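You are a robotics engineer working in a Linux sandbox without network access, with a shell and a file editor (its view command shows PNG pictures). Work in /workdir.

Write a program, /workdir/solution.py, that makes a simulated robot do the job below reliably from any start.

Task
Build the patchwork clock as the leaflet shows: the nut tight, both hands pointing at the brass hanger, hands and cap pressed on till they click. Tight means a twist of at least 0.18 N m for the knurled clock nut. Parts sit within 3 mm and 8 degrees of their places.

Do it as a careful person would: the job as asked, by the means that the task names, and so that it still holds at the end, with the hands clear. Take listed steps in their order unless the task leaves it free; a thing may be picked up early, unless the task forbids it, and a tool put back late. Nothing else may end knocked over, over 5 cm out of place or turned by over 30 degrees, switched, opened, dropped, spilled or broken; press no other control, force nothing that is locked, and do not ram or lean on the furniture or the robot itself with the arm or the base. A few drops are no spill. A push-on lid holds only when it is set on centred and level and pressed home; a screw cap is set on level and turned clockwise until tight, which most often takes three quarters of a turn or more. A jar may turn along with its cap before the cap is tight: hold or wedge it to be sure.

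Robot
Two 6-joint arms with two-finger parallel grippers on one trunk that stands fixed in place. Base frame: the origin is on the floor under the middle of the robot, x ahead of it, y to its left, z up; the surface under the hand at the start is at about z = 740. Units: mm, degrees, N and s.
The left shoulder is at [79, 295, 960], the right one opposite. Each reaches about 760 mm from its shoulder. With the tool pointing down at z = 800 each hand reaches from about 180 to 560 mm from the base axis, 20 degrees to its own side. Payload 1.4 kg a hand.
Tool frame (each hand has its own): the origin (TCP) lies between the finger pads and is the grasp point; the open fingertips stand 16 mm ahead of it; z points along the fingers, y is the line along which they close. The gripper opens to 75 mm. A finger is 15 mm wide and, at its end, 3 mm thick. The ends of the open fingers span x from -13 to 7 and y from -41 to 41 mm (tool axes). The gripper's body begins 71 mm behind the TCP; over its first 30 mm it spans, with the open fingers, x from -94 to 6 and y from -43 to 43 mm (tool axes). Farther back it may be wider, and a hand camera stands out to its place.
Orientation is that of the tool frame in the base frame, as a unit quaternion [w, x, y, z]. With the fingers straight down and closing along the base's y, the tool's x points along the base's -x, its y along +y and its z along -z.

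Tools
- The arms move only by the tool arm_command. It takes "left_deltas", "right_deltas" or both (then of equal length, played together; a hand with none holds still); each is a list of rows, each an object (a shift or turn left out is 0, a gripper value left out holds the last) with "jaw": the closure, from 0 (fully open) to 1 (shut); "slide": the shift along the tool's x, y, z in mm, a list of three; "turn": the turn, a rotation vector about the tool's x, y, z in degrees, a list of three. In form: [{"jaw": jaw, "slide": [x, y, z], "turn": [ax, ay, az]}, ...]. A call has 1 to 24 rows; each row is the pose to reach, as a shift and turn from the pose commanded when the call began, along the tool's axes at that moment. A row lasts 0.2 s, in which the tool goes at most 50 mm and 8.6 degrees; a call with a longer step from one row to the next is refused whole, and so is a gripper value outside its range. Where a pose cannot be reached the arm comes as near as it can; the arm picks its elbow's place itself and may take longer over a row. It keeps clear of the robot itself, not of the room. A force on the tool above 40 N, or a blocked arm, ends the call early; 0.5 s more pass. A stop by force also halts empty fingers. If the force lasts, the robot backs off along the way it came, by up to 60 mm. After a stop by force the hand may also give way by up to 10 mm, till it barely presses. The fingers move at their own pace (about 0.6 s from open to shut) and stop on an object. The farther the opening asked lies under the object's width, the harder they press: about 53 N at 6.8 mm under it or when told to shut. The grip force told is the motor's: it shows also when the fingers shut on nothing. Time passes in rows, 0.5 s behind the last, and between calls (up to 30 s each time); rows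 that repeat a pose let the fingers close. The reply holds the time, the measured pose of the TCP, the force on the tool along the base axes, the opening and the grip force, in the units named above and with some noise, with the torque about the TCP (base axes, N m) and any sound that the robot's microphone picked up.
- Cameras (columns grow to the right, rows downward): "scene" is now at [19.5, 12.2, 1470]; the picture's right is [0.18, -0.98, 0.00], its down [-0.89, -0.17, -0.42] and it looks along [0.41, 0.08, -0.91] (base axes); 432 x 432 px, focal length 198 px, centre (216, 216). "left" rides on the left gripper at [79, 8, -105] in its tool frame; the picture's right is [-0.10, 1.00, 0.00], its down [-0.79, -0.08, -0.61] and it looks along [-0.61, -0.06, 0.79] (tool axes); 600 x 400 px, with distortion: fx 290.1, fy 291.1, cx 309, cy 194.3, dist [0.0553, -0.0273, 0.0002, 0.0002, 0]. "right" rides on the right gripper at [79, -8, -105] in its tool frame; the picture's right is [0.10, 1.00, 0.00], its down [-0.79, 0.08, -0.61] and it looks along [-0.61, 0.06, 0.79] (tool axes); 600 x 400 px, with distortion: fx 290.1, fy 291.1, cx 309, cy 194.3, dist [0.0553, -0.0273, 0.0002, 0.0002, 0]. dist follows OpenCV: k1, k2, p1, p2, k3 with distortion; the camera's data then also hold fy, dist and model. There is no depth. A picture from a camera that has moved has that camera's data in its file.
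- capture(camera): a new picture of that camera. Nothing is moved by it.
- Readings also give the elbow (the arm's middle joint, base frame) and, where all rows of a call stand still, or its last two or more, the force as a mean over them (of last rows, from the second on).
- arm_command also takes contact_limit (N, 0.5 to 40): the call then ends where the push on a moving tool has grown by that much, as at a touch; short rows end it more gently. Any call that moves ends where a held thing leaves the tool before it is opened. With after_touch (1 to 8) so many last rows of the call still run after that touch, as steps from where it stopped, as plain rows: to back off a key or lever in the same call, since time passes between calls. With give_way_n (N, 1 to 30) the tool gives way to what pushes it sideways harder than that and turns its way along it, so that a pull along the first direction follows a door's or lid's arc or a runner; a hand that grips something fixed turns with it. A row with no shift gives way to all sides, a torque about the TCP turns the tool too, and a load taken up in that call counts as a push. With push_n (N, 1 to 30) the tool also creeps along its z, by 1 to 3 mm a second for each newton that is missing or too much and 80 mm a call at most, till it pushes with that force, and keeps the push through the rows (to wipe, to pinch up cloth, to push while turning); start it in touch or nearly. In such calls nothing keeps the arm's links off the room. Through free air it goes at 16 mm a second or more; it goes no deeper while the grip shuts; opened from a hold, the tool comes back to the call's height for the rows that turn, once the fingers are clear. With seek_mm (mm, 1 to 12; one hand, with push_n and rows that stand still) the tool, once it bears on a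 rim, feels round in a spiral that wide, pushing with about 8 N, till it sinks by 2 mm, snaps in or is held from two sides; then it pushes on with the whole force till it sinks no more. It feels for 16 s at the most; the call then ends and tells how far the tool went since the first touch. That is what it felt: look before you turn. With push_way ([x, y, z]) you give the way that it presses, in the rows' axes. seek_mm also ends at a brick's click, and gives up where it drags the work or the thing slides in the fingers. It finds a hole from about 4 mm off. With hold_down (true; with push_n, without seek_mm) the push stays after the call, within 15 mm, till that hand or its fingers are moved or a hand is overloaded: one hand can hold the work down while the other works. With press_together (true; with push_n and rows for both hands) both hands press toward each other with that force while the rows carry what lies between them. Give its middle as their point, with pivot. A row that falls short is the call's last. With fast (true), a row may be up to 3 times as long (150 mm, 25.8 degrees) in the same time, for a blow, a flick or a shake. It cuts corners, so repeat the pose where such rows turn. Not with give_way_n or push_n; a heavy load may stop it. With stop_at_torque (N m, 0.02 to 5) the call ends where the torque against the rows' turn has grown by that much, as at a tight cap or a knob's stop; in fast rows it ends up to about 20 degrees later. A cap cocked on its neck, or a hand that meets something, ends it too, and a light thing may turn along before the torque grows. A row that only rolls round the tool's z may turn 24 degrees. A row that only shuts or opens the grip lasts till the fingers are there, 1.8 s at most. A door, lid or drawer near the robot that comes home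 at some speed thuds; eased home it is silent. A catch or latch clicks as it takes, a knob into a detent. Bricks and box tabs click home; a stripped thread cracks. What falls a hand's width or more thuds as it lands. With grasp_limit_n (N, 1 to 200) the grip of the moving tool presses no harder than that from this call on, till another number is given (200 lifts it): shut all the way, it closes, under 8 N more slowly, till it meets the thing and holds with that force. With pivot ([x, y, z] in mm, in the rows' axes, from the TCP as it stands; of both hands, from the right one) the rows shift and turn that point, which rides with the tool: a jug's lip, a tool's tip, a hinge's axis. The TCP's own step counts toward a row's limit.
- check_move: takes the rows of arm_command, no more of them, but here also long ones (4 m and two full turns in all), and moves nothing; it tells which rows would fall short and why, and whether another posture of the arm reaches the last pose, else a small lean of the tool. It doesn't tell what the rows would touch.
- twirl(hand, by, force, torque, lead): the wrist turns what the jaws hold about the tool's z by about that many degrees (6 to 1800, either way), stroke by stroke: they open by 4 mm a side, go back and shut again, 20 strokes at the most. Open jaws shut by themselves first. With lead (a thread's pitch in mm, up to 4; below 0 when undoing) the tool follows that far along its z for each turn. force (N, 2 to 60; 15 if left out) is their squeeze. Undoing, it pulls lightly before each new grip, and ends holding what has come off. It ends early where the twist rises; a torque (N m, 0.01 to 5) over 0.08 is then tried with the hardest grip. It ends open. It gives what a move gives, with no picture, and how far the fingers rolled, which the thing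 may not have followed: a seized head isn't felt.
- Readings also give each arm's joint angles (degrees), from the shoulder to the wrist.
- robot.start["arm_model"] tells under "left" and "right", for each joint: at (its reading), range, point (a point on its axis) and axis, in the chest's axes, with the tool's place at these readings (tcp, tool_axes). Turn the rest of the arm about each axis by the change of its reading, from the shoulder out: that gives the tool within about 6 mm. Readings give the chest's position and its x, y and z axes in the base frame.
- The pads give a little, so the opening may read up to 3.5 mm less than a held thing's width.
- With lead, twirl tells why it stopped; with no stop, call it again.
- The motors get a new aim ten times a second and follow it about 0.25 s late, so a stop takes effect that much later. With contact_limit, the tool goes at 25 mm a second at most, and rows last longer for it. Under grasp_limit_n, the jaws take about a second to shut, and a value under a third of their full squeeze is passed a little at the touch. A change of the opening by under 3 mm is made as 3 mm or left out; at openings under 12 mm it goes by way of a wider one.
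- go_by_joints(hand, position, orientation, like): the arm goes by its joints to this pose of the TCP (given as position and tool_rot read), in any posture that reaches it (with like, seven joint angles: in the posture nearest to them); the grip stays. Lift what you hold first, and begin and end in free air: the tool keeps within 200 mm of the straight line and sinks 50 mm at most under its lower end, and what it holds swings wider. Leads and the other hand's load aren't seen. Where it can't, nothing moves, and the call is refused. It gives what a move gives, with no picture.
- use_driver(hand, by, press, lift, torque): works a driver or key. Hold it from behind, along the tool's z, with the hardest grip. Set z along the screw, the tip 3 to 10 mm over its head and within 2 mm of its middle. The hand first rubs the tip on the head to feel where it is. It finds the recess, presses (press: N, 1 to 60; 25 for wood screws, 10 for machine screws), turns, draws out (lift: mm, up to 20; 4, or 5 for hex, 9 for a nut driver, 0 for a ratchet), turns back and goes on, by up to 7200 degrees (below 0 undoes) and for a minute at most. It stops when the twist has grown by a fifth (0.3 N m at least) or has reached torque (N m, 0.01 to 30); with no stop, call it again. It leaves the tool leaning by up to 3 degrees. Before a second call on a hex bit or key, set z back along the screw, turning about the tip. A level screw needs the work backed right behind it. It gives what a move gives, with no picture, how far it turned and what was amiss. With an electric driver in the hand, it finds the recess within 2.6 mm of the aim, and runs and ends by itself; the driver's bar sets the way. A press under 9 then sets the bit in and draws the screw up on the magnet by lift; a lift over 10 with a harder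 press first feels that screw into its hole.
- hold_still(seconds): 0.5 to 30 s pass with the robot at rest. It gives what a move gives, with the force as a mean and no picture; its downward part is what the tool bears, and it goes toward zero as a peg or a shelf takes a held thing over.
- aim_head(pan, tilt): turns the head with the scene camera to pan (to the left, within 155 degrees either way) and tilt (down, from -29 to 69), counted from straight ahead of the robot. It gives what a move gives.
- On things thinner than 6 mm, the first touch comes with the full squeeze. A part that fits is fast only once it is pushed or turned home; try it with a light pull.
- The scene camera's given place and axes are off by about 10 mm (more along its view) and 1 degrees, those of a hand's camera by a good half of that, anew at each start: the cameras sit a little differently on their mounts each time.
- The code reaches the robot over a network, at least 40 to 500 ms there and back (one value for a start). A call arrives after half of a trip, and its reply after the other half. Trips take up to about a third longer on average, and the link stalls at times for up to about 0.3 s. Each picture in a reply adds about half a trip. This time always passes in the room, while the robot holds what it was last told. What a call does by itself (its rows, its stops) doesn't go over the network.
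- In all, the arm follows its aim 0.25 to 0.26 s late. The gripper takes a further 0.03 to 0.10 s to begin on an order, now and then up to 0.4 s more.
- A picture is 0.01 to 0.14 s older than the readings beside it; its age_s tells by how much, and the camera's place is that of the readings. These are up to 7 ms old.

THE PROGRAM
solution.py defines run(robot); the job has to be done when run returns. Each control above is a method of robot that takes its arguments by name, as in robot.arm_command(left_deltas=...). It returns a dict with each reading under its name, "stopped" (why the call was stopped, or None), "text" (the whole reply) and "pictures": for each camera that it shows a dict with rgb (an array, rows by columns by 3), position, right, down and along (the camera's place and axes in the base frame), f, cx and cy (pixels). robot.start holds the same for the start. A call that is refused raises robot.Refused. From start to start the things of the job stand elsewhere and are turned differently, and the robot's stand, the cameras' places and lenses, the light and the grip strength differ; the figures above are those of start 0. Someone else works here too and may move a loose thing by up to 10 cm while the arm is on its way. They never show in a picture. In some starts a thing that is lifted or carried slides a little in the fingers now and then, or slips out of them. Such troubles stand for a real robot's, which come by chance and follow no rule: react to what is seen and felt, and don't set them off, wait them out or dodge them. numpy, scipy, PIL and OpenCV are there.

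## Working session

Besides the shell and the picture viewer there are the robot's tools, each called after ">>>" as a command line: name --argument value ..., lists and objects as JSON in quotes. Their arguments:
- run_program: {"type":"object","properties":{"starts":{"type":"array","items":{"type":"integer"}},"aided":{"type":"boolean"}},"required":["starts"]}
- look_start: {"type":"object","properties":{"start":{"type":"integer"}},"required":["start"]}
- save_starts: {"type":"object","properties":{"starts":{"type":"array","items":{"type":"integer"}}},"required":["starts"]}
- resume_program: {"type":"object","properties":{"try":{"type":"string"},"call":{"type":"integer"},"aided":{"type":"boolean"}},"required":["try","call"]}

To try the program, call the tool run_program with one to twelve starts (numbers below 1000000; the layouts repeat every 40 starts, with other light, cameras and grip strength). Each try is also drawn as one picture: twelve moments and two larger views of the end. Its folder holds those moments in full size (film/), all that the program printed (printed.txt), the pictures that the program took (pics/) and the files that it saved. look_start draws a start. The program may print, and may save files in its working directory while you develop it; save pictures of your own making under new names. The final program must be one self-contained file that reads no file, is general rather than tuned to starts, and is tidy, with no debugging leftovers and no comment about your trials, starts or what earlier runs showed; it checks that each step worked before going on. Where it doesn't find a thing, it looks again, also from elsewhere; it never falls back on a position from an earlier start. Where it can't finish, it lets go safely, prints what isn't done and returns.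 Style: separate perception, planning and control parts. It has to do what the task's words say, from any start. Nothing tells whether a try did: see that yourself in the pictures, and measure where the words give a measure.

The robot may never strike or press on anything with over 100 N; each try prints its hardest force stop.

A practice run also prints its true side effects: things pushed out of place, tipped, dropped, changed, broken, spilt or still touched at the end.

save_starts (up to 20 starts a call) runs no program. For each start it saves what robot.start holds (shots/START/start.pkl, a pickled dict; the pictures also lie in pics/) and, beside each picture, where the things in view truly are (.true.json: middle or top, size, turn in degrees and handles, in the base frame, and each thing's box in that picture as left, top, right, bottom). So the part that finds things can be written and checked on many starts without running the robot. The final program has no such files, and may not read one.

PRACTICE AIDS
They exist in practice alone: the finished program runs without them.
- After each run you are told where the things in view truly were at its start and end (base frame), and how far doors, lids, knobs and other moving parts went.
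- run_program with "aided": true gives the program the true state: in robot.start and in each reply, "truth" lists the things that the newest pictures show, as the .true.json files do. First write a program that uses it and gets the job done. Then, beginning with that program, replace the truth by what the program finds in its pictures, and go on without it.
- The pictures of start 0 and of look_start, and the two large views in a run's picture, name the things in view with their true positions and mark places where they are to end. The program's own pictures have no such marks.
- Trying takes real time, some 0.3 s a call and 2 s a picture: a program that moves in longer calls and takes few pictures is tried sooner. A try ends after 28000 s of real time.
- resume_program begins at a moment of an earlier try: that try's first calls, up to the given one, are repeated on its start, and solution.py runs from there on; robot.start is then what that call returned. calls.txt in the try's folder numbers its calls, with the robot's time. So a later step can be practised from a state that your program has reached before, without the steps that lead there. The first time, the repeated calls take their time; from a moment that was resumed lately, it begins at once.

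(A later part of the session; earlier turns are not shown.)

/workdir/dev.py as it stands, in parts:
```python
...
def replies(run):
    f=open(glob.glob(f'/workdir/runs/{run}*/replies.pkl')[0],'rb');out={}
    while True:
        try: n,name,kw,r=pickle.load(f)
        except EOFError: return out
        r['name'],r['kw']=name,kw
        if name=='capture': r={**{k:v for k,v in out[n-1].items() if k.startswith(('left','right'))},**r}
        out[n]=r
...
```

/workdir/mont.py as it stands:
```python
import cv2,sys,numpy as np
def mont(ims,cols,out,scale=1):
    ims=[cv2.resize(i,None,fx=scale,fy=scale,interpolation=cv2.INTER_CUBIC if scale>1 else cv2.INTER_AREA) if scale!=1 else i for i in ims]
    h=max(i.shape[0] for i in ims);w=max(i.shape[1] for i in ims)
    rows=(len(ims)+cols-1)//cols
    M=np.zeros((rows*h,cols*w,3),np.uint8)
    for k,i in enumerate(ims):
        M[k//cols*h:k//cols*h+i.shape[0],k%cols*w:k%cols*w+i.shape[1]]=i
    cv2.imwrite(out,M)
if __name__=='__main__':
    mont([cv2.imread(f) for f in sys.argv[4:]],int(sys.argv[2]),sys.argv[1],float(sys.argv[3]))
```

```bash
cd /workdir && cat src/f_task.py
```

```text
# ======================================================================== the job


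class Hold:
    """A part in the fingers: its pose on the tool, and how surely its height there is known."""

    def __init__(self, arm, part, grip, pose, height_spread):
        self.arm, self.part, self.kind, self.grip = arm, part, part.kind, grip
        self.pose = self.expected = pose
        self.height_spread, self.width, self.agreement = height_spread, arm.opening, 0.0

    @property
    def where(self):
        return self.arm.tool @ self.pose

    def tool_for(self, pose):
        return pose @ self.pose.inverse()

    def fit(self, view, start, spread, reaches):
        start = view.tool @ start
        closing, up = view.tool.R[:, 1], start.R[:, 2]
        axes = nearest_rotation(np.column_stack([np.cross(closing, up), closing, up]))
        return fit_part(view, self.kind, start, spread, (), reaches, axes)

    def measure(self, view):
        """Refits the part in the fingers, allowing for its having slid."""
        spin = 0.1 if self.kind.is_round else 4
        fit = self.fit(view, self.expected, [1.5, 0.6, self.height_spread, 0.7, 1.5, spin], (4, 3, 2))
        if fit.agreement < max(0.8 * self.agreement, 0.5):
            starts = [Pose([x, 0, z]) @ self.pose for x in (-5, 0, 5) for z in (0, 5)]
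            slid = max((self.fit(view, start, [4, 0.6, 3, 2, 8, 2 * spin], (9, 5, 3, 2)) for start in starts),
                       key=lambda f: f.agreement)
            if slid.agreement > fit.agreement + 0.1:
                fit, self.expected, self.height_spread = slid, view.tool.inverse() @ slid.pose, 1.5
        if fit.agreement < 0.35:
            raise Trouble(f"the {self.kind.name} does not show in the fingers")
        self.pose, self.agreement = view.tool.inverse() @ fit.pose, max(fit.agreement, 0.9 * self.agreement)


class Builder:
    """Builds the clock step by step, checking each step in the hand cameras' pictures."""

    def __init__(self, robot):
        self.arms = [Arm(robot, side) for side in ("left", "right")]
        self.scene = Scene()
        self.hold = None

    # ---------------------------------------------------------------- moving about

    def travel(self, arm, tool, opening=None):
        load = [filled(self.hold.pose(s), 3) for s in self.hold.kind.solids] if self.hold else []
        if not arm.in_step:
            arm.get_in_step()
        jaw = None if opening is None else 1 - opening / FULL_OPENING
        arm.follow(air_path(self.scene, arm, tool, load), jaw=jaw)

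    def park(self, arm):
        home = Pose([250, -380 * arm.kin.sign, 930], TOOL_DOWN)
        if np.linalg.norm(arm.tool.p - home.p) > 25:
            self.travel(arm, home, FULL_OPENING)

    def use(self, arm):
        for other in self.arms:
            if other is not arm:
                self.park(other)

    # ---------------------------------------------------------------- finding things

    def look_at(self, arm, target, distance):
        poses = view_poses(self.scene, arm, np.array(target, float), distance, 860)
        if not poses:
            return None
        self.use(arm)
        self.travel(arm, poses[0][0], FULL_OPENING)
        return arm.look()

    def sweep(self, arm, shift=0.0):
        """Pictures of this arm's half of the table."""
        targets = [(x, 420) for x in (220, 350, 490, 660)] + [(x, 120) for x in (660, 490, 350, 220)]
        views = [self.look_at(arm, [x + shift, -arm.kin.sign * (y + shift), TABLE_HEIGHT], max(340, x - 200))
                 for x, y in targets]
        return [view for view in views if view]

    def take_stock(self):
        """Looks over the table, calibrates both arms on the plate and lists the parts."""
        scene, views = self.scene, {}
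        for arm in self.arms:
            views[arm] = self.sweep(arm)
            arm.white = np.median([table_colour(view.raw) for view in views[arm]], axis=0)
            arm.mount = fit_fingers(views[arm][:3], arm.mount)
            views[arm] = [View(v.picture, v.reading, v.tool, arm.mount, v.opening, arm.white) for v in views[arm]]
        found = [find_plate(view, [450, 0], 320) for arm in self.arms for view in views[arm]]
        if not any(found):
            raise Trouble("the plate is nowhere to be seen")
        scene.plate = max(filter(None, found), key=lambda fit: fit.points).pose
        for arm in self.arms[::-1]:
            self.use(arm)
            poses = [pose for distance in (260, 330, 420, 500)
                     for pose in view_poses(scene, arm, scene.level_plate.p, distance, 870)[:25]]
            for tool, _ in varied(poses, 6):
                self.travel(arm, tool)
                views[arm].append(arm.look())
        self.calibrate(views)
        self.list_parts([view for arm in self.arms for view in views[arm]], KINDS)
        scene.spread = np.float32([part.pose.p[:2] for part in scene.loose] + list(scene.plate(PLATE_DISC)[:, :2]))

    def calibrate(self, views):
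        scene, sightings = self.scene, []
        for arm in self.arms:
            for view in views[arm]:
                fit = find_plate(view, scene.plate.p, 60)
                if fit and fit.agreement > 0.6 and fit.visible > 0.5:
                    hours = round(wrap(scene.plate.yaw - fit.pose.yaw) / 30)
                    fit.pose = fit.pose @ level_pose([0, 0, 0], 30 * hours)
                    sightings.append((arm, view, fit))
        offsets, plate = calibrate(self.arms, sightings, scene.plate)
        hanger = sum(hanger_votes(view, fit.pose) for _, view, fit in sightings).argmax()
        scene.plate = plate @ Pose(R=PETAL_SEATS[hanger].R)
        for arm, found in zip(self.arms, offsets):
            arm.kin.offsets = found
            for view in views[arm]:
                view.place(arm.kin.forward(view.reading + found), arm.mount)

    def list_parts(self, views, kinds):
        """Adds the likeliest sightings of these kinds to the loose parts, as many as are missing."""
        scene = self.scene
        for kind, pose in gather_sightings(views, kinds, scene.level_plate, scene.plate_solids()):
            have = sum(part.kind is kind for part in scene.loose) + sum(built is kind for built, _ in scene.built)
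            if have < kind.count and all(flat_distance(pose.p, part.pose.p) > 20 for part in scene.loose):
                scene.loose.append(Part(kind, pose))

    def sight_part(self, arm, part):
        """Finds a part from the pose in which the arm hovers over it."""
        view, known = arm.look(), part.pose
        fits = find_parts(view, part.kind, TABLE_HEIGHT, lambda p: flat_distance(p, known.p) < 130)
        fits = [fit for fit in fits if all(flat_distance(fit.pose.p, other.pose.p) > 20
                                           for other in self.scene.loose if other is not part)]
        if not fits:
            self.scene.loose.remove(part)
            raise Trouble(f"the {part.kind.name} is no longer there")
        pose = min(fits, key=lambda fit: flat_distance(fit.pose.p, known.p)).pose
        part.pose = level_pose([*pose.p[:2], TABLE_HEIGHT], known.yaw if part.kind.is_round else pose.yaw)
        if flat_distance(pose.p, known.p) > 15 or abs(wrap(part.pose.yaw - known.yaw)) > 8:
            raise Trouble(f"the {part.kind.name} has moved")
        return Pose(pose.p, part.pose.R)

    def sight_plate(self, view, near=False):
        """Refits the plate as this arm sees it now."""
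        scene = self.scene
        others = self.hold.kind.at(view.tool @ self.hold.pose) if self.hold else []
        fits = []
        if near:
            fits.append(fit_plate(view, scene.plate, [2, 2, 1.5, 0.3, 0.3, 0.5], scene.built, others, (5, 3, 2)))
        if not fits or fits[0].agreement < 0.7:
            fits.append(fit_plate(view, scene.level_plate, [5, 5, 4, 0.5, 0.5, 1.5], scene.built, others, (12, 6, 3, 2)))
        fit = max(fits, key=lambda fit: fit.agreement)
        if fit.agreement < 0.5 or fit.points < 40:
            raise Trouble("the plate is not where it was")
        scene.plate = fit.pose

    def observe(self, near=True):
        """One picture for both the held part and the plate."""
        view = self.hold.arm.look()
        self.hold.measure(view)
        self.sight_plate(view, near)
        return view

    # ---------------------------------------------------------------- taking up and setting down

    def pick(self, part, stance):
        arm, grip, kind = stance.arm, stance.grip, part.kind
        on_part = part.pose.inverse() @ stance.tool
        self.use(arm)
        self.travel(arm, stance.hover, grip.opening)
        pose = self.sight_part(arm, part)
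        arm.line((pose @ on_part).raised(kind.height + 4), 7)
        fit = fit_part(arm.look(), kind, pose, [3, 3, 2, 0.3, 0.3, 0.1 if kind.is_round else 3], (), (8, 4, 2))
        if fit.visible > 0.5:
            if fit.agreement < 0.45:
                raise Trouble(f"the {kind.name} has moved")
            pose = fit.pose
        tool = pose @ on_part
        arm.line(tool.raised(6), 3)
        if kind.is_petal:
            arm.poise(FINGERTIP, tool(FINGERTIP), (-1.0, 1.0), 1.0)
        else:
            arm.poise(FINGERTIP, tool(FINGERTIP), (1.0, 5.0), 0.8)
            arm.sink(FINGERTIP, tool(FINGERTIP)[2] - 5)
        arm.squeeze(20 if kind.is_petal or kind is MEDALLION else 200)
        if not grip.span - (5 if grip.exact else 22) < arm.opening < grip.span + (2 if grip.exact else 12):
            raise Trouble(f"the fingers missed the {kind.name}")
        held = arm.tool.inverse() @ pose
        if not kind.is_petal:
            tips = min(arm.tool(finger)[:, 2].min() for finger in finger_points(PAD_OUTLINE, arm.opening))
            held = arm.tool.inverse() @ Pose([*pose.p[:2], tips - grip.tips], pose.R)
        held.p[1] = on_part.inverse().p[1]
        self.scene.loose.remove(part)
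        self.hold = Hold(arm, part, grip, held, 1.0 if kind.is_petal else 0.25)
        if fit.visible > 0.8:
            self.hold.measure(arm.look())
            self.hold.expected = self.hold.pose
        arm.rise(24, 1)

    def release(self, gap=8.0):
        hold, self.hold = self.hold, None
        hold.arm.relax()
        hold.arm.open(hold.width + gap)
        hold.arm.rise(HOVER)

    def set_down(self, pose):
        hold, arm = self.hold, self.hold.arm
        self.travel(arm, hold.tool_for(pose.raised(24)))
        hold.measure(arm.look())
        arm.line(hold.tool_for(pose.raised(3)))
        arm.sink(hold.pose.p, TABLE_HEIGHT - 5)
        hold.part.pose = level_pose([*hold.where.p[:2], TABLE_HEIGHT], hold.where.yaw)
        self.scene.loose.append(hold.part)
        self.release(12)

    # ---------------------------------------------------------------- fitting parts

    def enter(self, mouth, point, clearance, span):
        """Rests the held part on the rim of a mouth and slides it to and fro, until a point of it sinks in."""
        hold, arm, scene = self.hold, self.hold.arm, self.scene
        search, pull, start, end = Search(clearance), 1.2, None, None

        def offset():
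            return scene.plate.inverse()(hold.where(point)) - mouth(point)

        arm.sink(hold.pose(point), scene.plate(mouth(point))[2] - 4)
        for _ in range(24):
            if offset()[2] > -2.8:
                self.observe()
            here = offset()
            if here[2] < -1.4:
                return
            if start is not None and max(start[2], here[2]) < 1.5:
                search.rule_out(start, here)
                shortfall = (end - here)[:2] @ (end - start)[:2] / flat_distance(end, start)
                pull = np.clip(pull + 0.15 * shortfall, 0.4, 2.6)
            handy = scene.plate.R.T @ np.cross(UP, hold.where(point) - arm.kin.base)
            start, end = here, search.next_stroke(here, handy / np.linalg.norm(handy), span)
            arm.drag(hold.pose(point), scene.plate.R[:, :2] @ (end - start)[:2], pull)
        raise Trouble(f"the {hold.kind.name} does not go in")

    def fit_petal(self, seat, stance):
        hold, arm, scene = self.hold, self.hold.arm, self.scene
        held_seat = scene.level_plate.inverse() @ stance.pose
        slot = np.array([-6.8 if held_seat.tilt > 1 else 3.7, 0, 0])
        mouth = held_seat.raised(RIB_HEIGHT - held_seat(slot)[2])
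        neighbours = [other for _, other in scene.built if flat_distance(other.p, seat.p) < 30]
        aside = sum((seat.p - other.p) / 20 + 2.5 * seat.R[:, 0] for other in neighbours)
        self.travel(arm, hold.tool_for((scene.plate @ mouth.shifted(aside)).raised(18)))
        self.observe(near=False)
        arm.line(hold.tool_for(scene.plate @ mouth.shifted(aside).raised(2.5)), 4)
        self.enter(mouth, slot, 0.4, 2.0)
        arm.sink(hold.pose(slot), scene.plate(seat(slot))[2] - 3)
        self.release(6)
        view = arm.look()
        scene.built.append((hold.kind, seat))
        self.sight_plate(view, near=True)
        if not self.is_seated(view, hold.kind, seat):
            scene.built.pop()
            raise Trouble(f"the {hold.kind.name} does not sit on its rib")

    def is_seated(self, view, kind, seat):
        scene = self.scene
        pose = scene.plate @ seat
        nearer = [solid for other, place in scene.built for solid in other.at(scene.plate @ place)
                  if np.linalg.norm(scene.plate(place.p) - view.camera.p) < np.linalg.norm(pose.p - view.camera.p) - 1]
        fit = fit_part(view, kind, pose, [1.5, 1.5, 3, 4, 4, 3], nearer, (8, 4, 2))
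        off = pose.inverse() @ fit.pose
        return fit.agreement > 0.5 and np.linalg.norm(off.p) < 2.2 and off.tilt < 4

    def plan(self, kind, seats):
        """The best next carry that the robot's own body is not in the way of."""
        scene = self.scene
        while True:
            plan = plan_carry(scene, self.arms, [part for part in scene.loose if part.kind is kind], seats)
            if plan is None:
                raise Trouble(f"the {kind.name} is out of reach")
            self.use(plan.start.arm)
            blocked = [s for s in (plan.start, plan.end) if s.cramp
                       and not s.arm.can_reach([s.hover, s.tool.raised(18), s.tool.shifted([-4, 0, -3])], s.grip.opening)]
            if not blocked:
                return plan
            scene.blocked += blocked

    def mount(self, kind, seats):
        """Brings parts of a kind to their seats, trying again where something goes wrong."""
        scene = self.scene
        for _ in range(6 * len(seats)):
            free = [seat for seat in seats if all(seat is not taken for _, taken in scene.built)]
            if not free:
                return
            plan = self.plan(kind, free)
            self.pick(plan.part, plan.start)
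            if plan.seat is None:
                self.set_down(plan.end.pose)
            else:
                self.fit_petal(plan.seat, plan.end)
        raise Trouble(f"the {kind.name} is not in place")

    def steps(self):
        yield "looking over the table", self.take_stock
        for hour, kind in enumerate(PETALS):
            yield f"the {kind.name}s", lambda: self.mount(kind, PETAL_SEATS[hour::6])


def run(robot):
    builder = Builder(robot)
    for name, step in builder.steps():
        step()
```

```bash
cd /workdir && cat build.py harness.py hooks.py main1.py main_all.py lg show.py dev.py ed.py
```

```text
#!/usr/bin/env python
"""build.py [main.py] [runs/x/state_N.pkl]  ->  solution.py with the dev harness"""
import sys,glob,base64,zlib,re
src=''.join(open(f).read() for f in sorted(glob.glob('/workdir/src/*.py')))
if sys.argv[1:]==['final']:
    open('/workdir/solution.py','w').write(src);sys.exit()
main=[a for a in sys.argv[1:] if a.endswith('.py')] or ['main_all.py'];st=[a for a in sys.argv[1:] if a.endswith('.pkl')]
state='STATE=None;STATE_N=0\n'
if st: state='STATE=%r;STATE_N=%s\n'%(base64.b64encode(zlib.compress(open(st[0],'rb').read())).decode(),re.search(r'state_(\d+)',st[0])[1])
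open('/workdir/solution.py','w').write(src+open('/workdir/harness.py').read()+state+open('/workdir/hooks.py').read()+open(main[0]).read())


# ======================================================================== DEV HARNESS
import pickle, io, base64, time, functools, traceback, re, os, zlib
np.set_printoptions(precision=2, suppress=True, linewidth=220)
LOGF = None
def log(*a):
    global LOGF
    if LOGF is None: LOGF = open('log.txt', 'w')
    print(f'[{SPY.n} {SPY.clock:.0f}s]', *a, file=LOGF); LOGF.flush()
class Spy:
    def __init__(s, robot, n=0):
        s.robot, s.start, s.Refused, s.n, s.pics, s.clock = robot, robot.start, robot.Refused, n, 0, 0
        s.f = open('replies.pkl', 'wb'); s.keep(('start', {}, robot.start)); s.last = robot.start
    def keep(s, item):
        name, kw, r = item
        r = dict(r); r['pictures'] = {c: {**p, 'rgb': cv2.imencode('.png', p['rgb'], [cv2.IMWRITE_PNG_COMPRESSION, 1])[1]} for c, p in r.get('pictures', {}).items()}
        pickle.dump((s.n, name, kw, r), s.f); s.f.flush()
    def __getattr__(s, name):
        f = getattr(s.robot, name)
        def call(**kw):
            try: r = f(**kw)
            except s.Refused as e:
                log('REFUSED', name, e); raise
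            s.n += 1; s.clock = r.get('clock', s.clock); s.keep((name, kw, r)); s.last = r
            if r.get('truth'): s.truth = r['truth']
            extra = [l for l in r['text'].splitlines() if not re.match(r'^(clock|left_|right_|chest|head pan|pictures?\b|\w+ joints allow)', l.strip()) and l.strip()]
            if name != 'capture' and (extra or r['stopped']): log('  TEXT', name, r['stopped'], ' | '.join(extra)[:400])
            return r
        return call
def _shared():
    d = {}
    for i, k in enumerate(KINDS):
        d['K%d' % i] = k
        for j, g in enumerate(GRIPS[k]): d['G%d_%d' % (i, j)] = g
    for i, s in enumerate(PETAL_SEATS): d['S%d' % i] = s
    for k, s in globals().get('SEATS', {}).items():
        for j, t in enumerate(s):
            if not k.is_petal: d['T%s%d' % (k.name, j)] = t
    return d
def dump_state(b):
    ids = {id(v): k for k, v in _shared().items()}; ids[id(SPY)] = 'robot'
    for k, v in globals().items():
        if isinstance(v, type) and v.__module__ == Pose.__module__: ids[id(v)] = 'C' + k
    class P(pickle.Pickler):
        def persistent_id(s, o): return ids.get(id(o))
    f = io.BytesIO(); P(f, 2).dump(b); return f.getvalue()
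def load_state(data, robot=None):
    d = _shared(); d['robot'] = robot
    class U(pickle.Unpickler):
        def persistent_load(s, k): return globals()[k[1:]] if k[0] == 'C' else d[k]
    return U(io.BytesIO(data)).load()
def checkpoint(b, tag=''):
    open('state_%d.pkl' % SPY.n, 'wb').write(dump_state(b)); log('CHECKPOINT', SPY.n, tag)
def wrap_(owner, name, before=None, after=None):
    g = globals(); f = g.get(name) if owner is None else getattr(g.get(owner), name, None)
    if f is None: return
    @functools.wraps(f)
    def w(*a, **k):
        c = before(*a, **k) if before else None
        try: r = f(*a, **k)
        except Trouble as e:
            if not getattr(e, 'told', 0): e.told = 1; log('TROUBLE in', name, e)
            raise
        if after: after(r, c, *a, **k)
        return r
    if owner is None: g[name] = w
    else: setattr(g[owner], name, w)
def pz(p): return f'{p.p} rv{to_rotvec(p.R)}'
def fz(f): return f'ag {f.agreement:.2f} n {f.points} vis {f.visible:.2f}'
def install():
    for line in HOOKS: line()
HOOKS = []
def hooks():
    def rel(b): return b.scene.plate.inverse() @ b.hold.where
    def on_seat(b):
        r = rel(b)
        if b.hold.kind.is_petal: r = min(PETAL_SEATS, key=lambda s: np.linalg.norm(s.p - r.p)).inverse() @ r
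        return pz(r)
    def true_rel(b):
        T = getattr(SPY, 'truth', None) or []
        P = [t for t in T if 'plate' in t['name']]
        if not P: return ''
        y = P[0]['yaw'] + 90; P = level_pose([*(np.array(P[0]['centre'][:2]) - 15 * rot_z(y)[:2, 0]), 764], y)
        t = min(T, key=lambda t: np.linalg.norm(np.array(t['centre']) - b.hold.where.p) + 99 * (b.hold.kind.name.split()[0] not in t['name']))
        r = P.inverse() @ level_pose(np.array(t['centre']) - UP * t['size'][2] / 2, t['yaw'] + 90)
        if b.hold.kind.is_hand: r = r @ Pose([-(b.hold.kind.radius - 9) / 2, 0, 0])
        if b.hold.kind.is_petal: r = min(PETAL_SEATS, key=lambda s: np.linalg.norm(s.p - r.p)).inverse() @ r
        return f'TRUE {r.p.round(1)} {r.yaw:.0f} tilt {t["tilt"]}'
    wrap_('Builder', 'take_stock', None, lambda r, c, b: (log('offsets', [a.kin.offsets for a in b.arms], 'plate', b.scene.plate.p, b.scene.plate.yaw), [log(' part', p.kind.name, p.pose.p, round(p.pose.yaw)) for p in b.scene.loose]))
    wrap_(None, 'plan_carry', lambda *a, **k: (checkpoint(B, 'plan ' + (a[2][0].kind.name if a[2] else '-')), time.process_time())[1],
          lambda r, c, *a, **k: log('PLAN', r and (r.part.kind.name, r.start.arm.side, 'lean', r.start.grip.lean, 'exact', r.start.grip.exact, 'cramp %.0f' % r.start.cramp, 'from', r.part.pose.p, 'to', r.end.pose.p, 'seat' if r.seat else 'RELAY', 'q', r.start.q.round(), r.end.q.round()), '%.1fs' % (time.process_time() - c)))
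    wrap_('Builder', 'sight_part', lambda b, arm, part: part.pose, lambda r, c, b, arm, part: log(' sight', c.step_to(r)))
    wrap_('Hold', 'measure', None, lambda r, c, h, v, *a, **k: log('  hold', pz(h.tool_for(Pose()).inverse().inverse() @ h.grip.tool.inverse()), 'ag %.2f' % h.agreement, 'w', h.arm.opening))
    wrap_('Builder', 'sight_plate', lambda b, *a, **k: b.scene.plate, lambda r, c, b, *a, **k: log('  plate', c.step_to(b.scene.plate)))
    wrap_('Builder', 'observe', None, lambda r, c, b, *a, **k: log(' on seat', on_seat(b), true_rel(b)))
    wrap_('Arm', 'can_reach', None, lambda r, c, *a, **k: log('  can_reach', r))
    wrap_('Arm', 'step', lambda a, t, w: a.reading.copy(), lambda r, c, a, t, w: log('   step', *[f'J{j+1}{"+" if w[j] > 0 else "-"} want {t[j]:.2f} got {a.reading[j] - c[j]:.2f} (bias {a.bias[j]:.2f} lag {a.step_lag[j]:.2f})' for j in np.flatnonzero(w)], 'others %.2f' % abs((a.reading - c)[w == 0]).max()))
    wrap_('Arm', 'poise', lambda *a: SPY.n, lambda r, c, a, p, place, *x: log('  poised in', SPY.n - c, a.misses(p, place)[[0, 3]], 'gap %.1f' % (a.tool(p)[2] - place[2])))
    wrap_('Search', 'next_stroke', None, lambda r, c, s, o, h, *a: log(' STROKE from', o, 'to', r[:2], 'handy', h[:2]))
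    wrap_('Arm', 'drag', lambda a, *x: a.reading.copy(), lambda r, c, a, p, sh, f: log('   drag pull %.1f' % f, 'moved', a.reading - c))
    wrap_('Arm', 'line', None, lambda r, c, a, goal, *x, **k: log('   line miss', goal.step_to(a.tool), 'F', a.force))
    wrap_('Arm', 'sink', None, lambda r, c, a, p, h, *x, **k: log('  sink left %.2f' % (a.tool(p)[2] - h), B.hold and on_seat(B)))
    wrap_('Arm', 'squeeze', None, lambda r, c, a, f: log(' squeeze', a.opening))
    wrap_('Builder', 'travel', None, lambda r, c, b, a, goal, *x, **k: log('  travel miss', a.side, goal.step_to(a.tool)))
    for n in ('pick', 'set_down', 'fit_petal', 'enter', 'release', 'fit_medallion', 'fit_nut', 'fit_hand', 'fit_cap', 'recover', 'search'):
        wrap_('Builder', n, lambda b, *a, n=n, **k: (log(n.upper()), n.startswith('fit') and checkpoint(b, n)), None)
    wrap_('Builder', 'is_seated', None, lambda r, c, b, *a, **k: log(' SEATED', r))
    wrap_(None, 'fit_part', None, lambda r, c, v, kind, start, *a, **k: log('    fit', kind.name, fz(r), (start.inverse() @ r.pose).p, to_rotvec(start.R.T @ r.pose.R)))
    wrap_(None, 'fit_plate', None, lambda r, c, *a, **k: log('    fit plate', fz(r)) if B.scene.loose or B.scene.built else None)
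HOOKS.append(hooks)
_run = run
def run(robot):
    global SPY, B
    SPY = Spy(robot, STATE_N); install(); t = time.process_time()
    try:
        if STATE:
            B = load_state(zlib.decompress(base64.b64decode(STATE)), SPY)
            for a in B.arms:
                if a.lag.ndim == 2: a.bias, a.lag = a.lag[0].copy(), a.lag[1].copy(); a.step_lag = a.FRICTION - 0.05
        else:
            B = Builder(SPY)
        main(B)
    except Exception:
        log(traceback.format_exc()); print(traceback.format_exc()[-700:])
    try: checkpoint(B, 'end')
    except Exception as e: print('no checkpoint', e)
    print('calls', SPY.n, 'clock', SPY.clock, 'cpu %.0f' % (time.process_time() - t))
def main(b):
    seat=PETAL_SEATS[0]
    st=[s for s in seat_stances(b.scene,[b.hold.arm],b.hold.kind,seat) if s.grip is b.hold.grip][0]
    b.fit_petal(seat,st)
    for i,(name, step) in enumerate(b.steps()):
        if i: step()
def main(b):
    for i,(name, step) in enumerate(b.steps()):
        if i==0 and STATE: continue
        step()
#!/bin/bash
# lg run pattern [from] : filtered log
f=$(ls -d /workdir/runs/$1*|head -1)/log.txt
awk -F'[[ ]' -v a=${3:-0} -v b=${4:-99999} '($2+0>=a && $2+0<=b) || !/^\[/' $f | grep -E "$2" | sed -E "s/array\(|np.float64\(|'|\)//g; s/ +/ /g" | cut -c1-${W:-170}
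"""show.py run call[,call..] : pictures side by side"""
from dev import *
R=replies(sys.argv[1]);ns=[int(n) for n in sys.argv[2].split(',')]
mont([cv2.imdecode(list(R[n]['pictures'].values())[0]['rgb'],1)[...,::-1].copy() for n in ns],min(len(ns),int(sys.argv[4]) if len(sys.argv)>4 else 2),'tmp/a.png',float(sys.argv[3]) if len(sys.argv)>3 else 1)
import glob,pickle,json,sys
_src=''.join(open(f).read() for f in sorted(glob.glob('/workdir/src/*.py')))
exec(compile(_src,'SRC','exec'))
open('/workdir/tmp/SRC.py','w').write(_src)
from mont import mont
np.set_printoptions(precision=2,suppress=True,linewidth=200)
def load(run): return pickle.load(open(glob.glob(f'/workdir/runs/{run}*/log.pkl')[0],'rb'))
def draw(view,items,scale=3):
    im=cv2.resize(np.ascontiguousarray(view.raw[...,::-1]),None,fx=scale,fy=scale,interpolation=cv2.INTER_CUBIC)
    for solids,pose,col in items:
        for s in solids:
            u=(view.project(pose(s))+.5)*scale-.5
            cv2.polylines(im,[cv2.convexHull(np.round(np.clip(u,-9000,9000)*8).astype(np.int32))],True,col,1,cv2.LINE_AA,3)
    return im
def crop(im,view,p,w,h,scale=3):
    u=(view.project(p)*scale).astype(int);x=int(np.clip(u[0]-w//2,0,im.shape[1]-w));y=int(np.clip(u[1]-h//2,0,im.shape[0]-h));return im[y:y+h,x:x+w]
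exec(open('/workdir/harness.py').read())
def replies(run):
    f=open(glob.glob(f'/workdir/runs/{run}*/replies.pkl')[0],'rb');out={}
    while True:
        try: n,name,kw,r=pickle.load(f)
        except EOFError: return out
        r['name'],r['kw']=name,kw
        if name=='capture': r={**{k:v for k,v in out[n-1].items() if k.startswith(('left','right'))},**r}
        out[n]=r
def state(run,n): return load_state(open(glob.glob(f'/workdir/runs/{run}*/state_{n}.pkl')[0],'rb').read())
def view_of(arm,r):
    arm.note(r);p=dict(r['pictures'][arm.side]);p['rgb']=cv2.imdecode(p['rgb'],1)
    return View(p,arm.reading,arm.tool,arm.mount,arm.opening,arm.white)
def sub(f,a,b,cnt=1):
    s=open(f).read();assert a in s,(f,a);open(f,'w').write(s.replace(a,b,cnt))
def between(f,a,b,new):
    s=open(f).read();i=s.index(a);j=s.index(b,i) if b else len(s);open(f,'w').write(s[:i]+new+s[j:])
A,B,C,D,E,F=['/workdir/src/'+n for n in ('a_geometry.py','b_shapes.py','c_perception.py','d_planning.py','e_control.py','f_task.py')]
```

```bash
cd /workdir && ./lg 024 "." 180 201 | head -80; ls runs/024_start7 runs/024_start7/film; cat runs/024_start7/calls.txt | tail -25 | cut -c1-200
```

```text
[183 383s] fit plate ag 0.68 n 354 vis 0.56
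[183 383s] fit plate ag 0.68 n 355 vis 0.55
[183 383s] plate [ 1.71 -0.92 1.35 0.07 -0.15 -0.31]
[183 383s] fit yellow petal ag 0.90 n 61 vis 0.59 [ 0.5 -0.67 -0.41] [-0.77 0.95 -0.71]
[183 383s] SEATED True
[183 383s] CHECKPOINT 183 plan yellow petal
[183 383s] PLAN (yellow petal, left, lean, 25, exact, False, cramp 7, from, [268.05, 248.63, 740. ], to, [ 370., -120., 740.], RELAY, q, [-22., 11., 62., 14., 25., -83.],
[185 392s] travel miss right [-0.04 -1.17 0.56 -0.31 0.02 0.12]
[186 392s] TEXT check_move None every row is in reach
[186 392s] can_reach True
[186 392s] PICK
[188 400s] travel miss left [-1.39 -0.08 1.22 -0.3 0.11 0.09]
[189 400s] sight [ 1.96 -2.2 -0.01 0. 0. -0.47]
[190 403s] line miss [-0.85 0.24 -1.53 0.01 0.5 0.04] F [1.09 1.21 3.14]
[191 403s] fit yellow petal ag 0.77 n 86 vis 1.00 [ 0.07 0.22 -0.16] [-0.09 -0.03 -0.38]
[192 405s] line miss [-0.71 -0.13 -0.8 0.01 0.3 0.03] F [0.87 0.61 2.84]
[193 407s] step J2+ want 1.64 got 1.61 (bias -0.03 lag 1.06 others 0.13
[194 409s] step J4+ want -1.32 got -0.89 (bias 0.04 lag 0.59 others 0.09
[195 412s] step J4+ want -0.38 got -0.25 (bias 0.01 lag 0.56 others 0.05
[195 412s] poised in 3 [0.57 0.44] gap 0.1
[196 414s] squeeze 43.5
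[197 414s] fit yellow petal ag 0.59 n 56 vis 0.86 [ 1.65 -0.13 -0.53] [ 0.2 -0.41 -0.07]
[197 414s] hold [-1.95 0.38 0.7 ] rv[0.25 0.35 0.36] ag 0.59 w 43.5
[199 418s] SET_DOWN
[200 424s] TEXT arm_command stopped in row 21 (left hand: the held thing left the tool; the commanded pose is now the measured one stopped in row 21 (left hand: the held 
[200 424s] TROUBLE in travel the left arm stopped: stopped in row 21 (left hand: the held thing left the tool; the commanded pose is now the measured one
[200 424s] Traceback (most recent call last:
 File "solution.py", line 1756, in run
 main(B
 ~~~~^^^
 File "solution.py", line 1767, in main
 if i: step(
 ~~~~^^
 File "solution.py", line 1626, in <lambda>
 yield f"the {kind.name}s", lambda: self.mount(kind, PETAL_SEATS[hour::6]
 ~~~~~~~~~~^^^^^^^^^^^^^^^^^^^^^^^^^^^^
 File "solution.py", line 1618, in mount
 self.set_down(plan.end.pose
 ~~~~~~~~~~~~~^^^^^^^^^^^^^^^
 File "solution.py", line 1693, in w
 try: r = f(*a, **k
 ~^^^^^^^^^
 File "solution.py", line 1531, in set_down
 self.travel(arm, hold.tool_for(pose.raised(24
 ~~~~~~~~~~~^^^^^^^^^^^^^^^^^^^^^^^^^^^^^^^^^^^^^
 File "solution.py", line 1693, in w
 try: r = f(*a, **k
 ~^^^^^^^^^
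 File "solution.py", line 1374, in travel
 arm.follow(air_path(self.scene, arm, tool, load, jaw=jaw
 ~~~~~~~~~~^^^^^^^^^^^^^^^^^^^^^^^^^^^^^^^^^^^^^^^^^^^^^^^^
 File "solution.py", line 1215, in follow
 self.send(commands + commands[-1:] * rest, jaw
 ~~~~~~~~~^^^^^^^^^^^^^^^^^^^^^^^^^^^^^^^^^^^^^^
 File "solution.py", line 1176, in send
 raise Trouble(f"the {self.side} arm stopped: {reply[stopped]}"
<run_path>.Trouble: the left arm stopped: stopped in row 21 (left hand: the held thing left the tool; the commanded pose is now the measured one
[200 424s] CHECKPOINT 200 end
runs/024_start7:
calls.txt
film
film.png
log.txt
pics
printed.txt
replies.pkl
solution.py
state_138.pkl
state_153.pkl
state_167.pkl
state_183.pkl
state_200.pkl

runs/024_start7/film:
00_295s.png
01_312s.png
02_312s.png
03_329s.png
04_347s.png
05_347s.png
06_366s.png
07_366s.png
08_389s.png
09_411s.png
10_411s.png
11_424s.png
176 373.1 s arm_command
177 373.3 s capture
178 375.6 s arm_command
179 376.7 s arm_command
180 378.0 s arm_command
181 379.1 s arm_command
182 382.7 s arm_command
183 382.9 s capture
184 389.2 s arm_command
185 392.4 s arm_command
186 392.6 s check_move
187 399.1 s arm_command
188 400.1 s arm_command
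189 400.3 s capture
190 402.9 s arm_command
191 403.1 s capture
192 405.3 s arm_command
193 407.2 s arm_command
194 409.4 s arm_command
195 411.5 s arm_command
196 414.0 s arm_command
197 414.1 s capture
198 415.4 s arm_command
199 417.9 s arm_command
200 423.9 s arm_command
```

```bash
cd /workdir && python show.py 024 191,197 1.0 2 && python - <<'E'
from dev import *
R=replies('024')
for n in (196,198,199,200):
    r=R[n];print(n,r['text'][:900]);print()
E
```

```text
196 clock: 414.0
left_position: [256.5, 243.5, 757.2]
left_tool_rot: [0.167, -0.519, 0.832, 0.103]
left_wrist_force: [0.6, -1.0, -0.5]
left_mean force: [0.65, -0.25, -0.17]
left_ft_torque: [0.04, 0.01, 0.0]
left_grip_width: 43.5
left_gripper_force: 16.6
left_joint angles: [22.5, 11.2, 0.0, 152.0, 15.2, 112.5, 86.1]
left_elbow: [126.0, 273.1, 1218.8]
right_position: [237.7, -377.0, 929.3]
right_tool_rot: [-0.014, 0.012, 1.0, 0.006]
right_wrist_force: [3.3, -0.6, 1.3]
right_mean force: [3.47, -0.6, 0.63]
right_ft_torque: [0.02, -0.06, -0.07]
right_grip_width: 75.1
right_gripper_force: 0.0
right_joint angles: [-19.5, -5.2, 0.0, 121.5, 65.5, 89.9, -18.1]
right_elbow: [56.2, -299.1, 1223.0]
left joints allow a turn about the tool's z of: [10.0, -30.0]
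chest position: [-0.1, 0.0, 960.1]
chest axes: [[1.0, 0.0, 0.0], [0.0, 1.0, 0.0], [0.0, 0.0, 1.0]]
head pan, tilt: [10.5, 65.6]

198 clock: 415.4
left_position: [256.5, 243.5, 757.2]
left_tool_rot: [0.167, -0.519, 0.832, 0.103]
left_wrist_force: [0.3, -0.5, 0.6]
left_ft_torque: [0.02, 0.04, -0.01]
left_grip_width: 43.5
left_gripper_force: 17.1
left_joint angles: [22.5, 11.2, 0.0, 152.0, 15.2, 112.5, 86.1]
left_elbow: [126.0, 273.1, 1218.8]
right_position: [237.6, -377.0, 929.2]
right_tool_rot: [-0.014, 0.012, 1.0, 0.006]
right_wrist_force: [3.9, -0.2, 0.9]
right_ft_torque: [0.05, -0.08, 0.02]
right_grip_width: 75.1
right_gripper_force: 0.1
right_joint angles: [-19.5, -5.2, 0.0, 121.5, 65.5, 89.9, -18.1]
right_elbow: [56.2, -299.1, 1223.0]
left joints allow a turn about the tool's z of: [10.0, -30.0]
chest position: [-0.1, 0.0, 960.1]
chest axes: [[1.0, 0.0, 0.0], [0.0, 1.0, 0.0], [0.0, 0.0, 1.0]]
head pan, tilt: [10.5, 65.6]

199 clock: 417.9
left_position: [259.2, 242.0, 782.1]
left_tool_rot: [0.169, -0.519, 0.832, 0.099]
left_wrist_force: [0.3, 0.5, -3.9]
left_ft_torque: [0.01, -0.04, 0.04]
left_grip_width: 43.5
left_gripper_force: 16.6
left_joint angles: [22.6, 4.7, 0.0, 150.2, 22.9, 112.5, 86.1]
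left_elbow: [98.9, 284.1, 1223.2]
right_position: [237.3, -376.9, 929.1]
right_tool_rot: [-0.014, 0.012, 1.0, 0.006]
right_wrist_force: [4.1, -0.3, 0.7]
right_ft_torque: [0.0, -0.05, -0.04]
right_grip_width: 75.1
right_gripper_force: 0.1
right_joint angles: [-19.5, -5.2, 0.0, 121.5, 65.5, 89.9, -18.1]
right_elbow: [56.2, -299.1, 1223.0]
left joints allow a turn about the tool's z of: [180.0, -30.0]
chest position: [-0.1, 0.0, 960.1]
chest axes: [[1.0, 0.0, 0.0], [0.0, 1.0, 0.0], [0.0, 0.0, 1.0]]
head pan, tilt: [10.5, 65.6]

200 clock: 423.9
left_position: [322.6, 68.2, 827.0]
left_tool_rot: [0.069, 0.159, 0.984, -0.036]
left_wrist_force: [-0.7, 1.0, -0.1]
left_ft_torque: [0.01, -0.01, 0.02]
left_grip_width: 13.9
left_gripper_force: 0.0
left_joint angles: [39.0, 25.8, 0.0, 108.1, 37.2, 90.3, 20.7]
left_elbow: [165.0, 214.9, 1197.9]
right_position: [237.3, -376.8, 929.0]
right_tool_rot: [-0.014, 0.011, 1.0, 0.006]
right_wrist_force: [1.1, 0.0, -0.9]
right_ft_torque: [-0.01, -0.01, -0.01]
right_grip_width: 75.1
right_gripper_force: 0.0
right_joint angles: [-19.5, -5.2, 0.0, 121.6, 65.4, 89.9, -18.1]
right_elbow: [56.2, -299.1, 1223.0]
left joints allow a turn about the tool's z of: [140.0, -100.0]
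chest position: [-0.1, 0.0, 960.1]
chest axes: [[1.0, 0.0, 0.0], [0.0, 1.0, 0.0], [0.0, 0.0, 1.0]]
head pan, tilt: [10.5, 65.6]
stopped in row 21 (left hand): the held thing left the tool; the commanded pose is now the m
```

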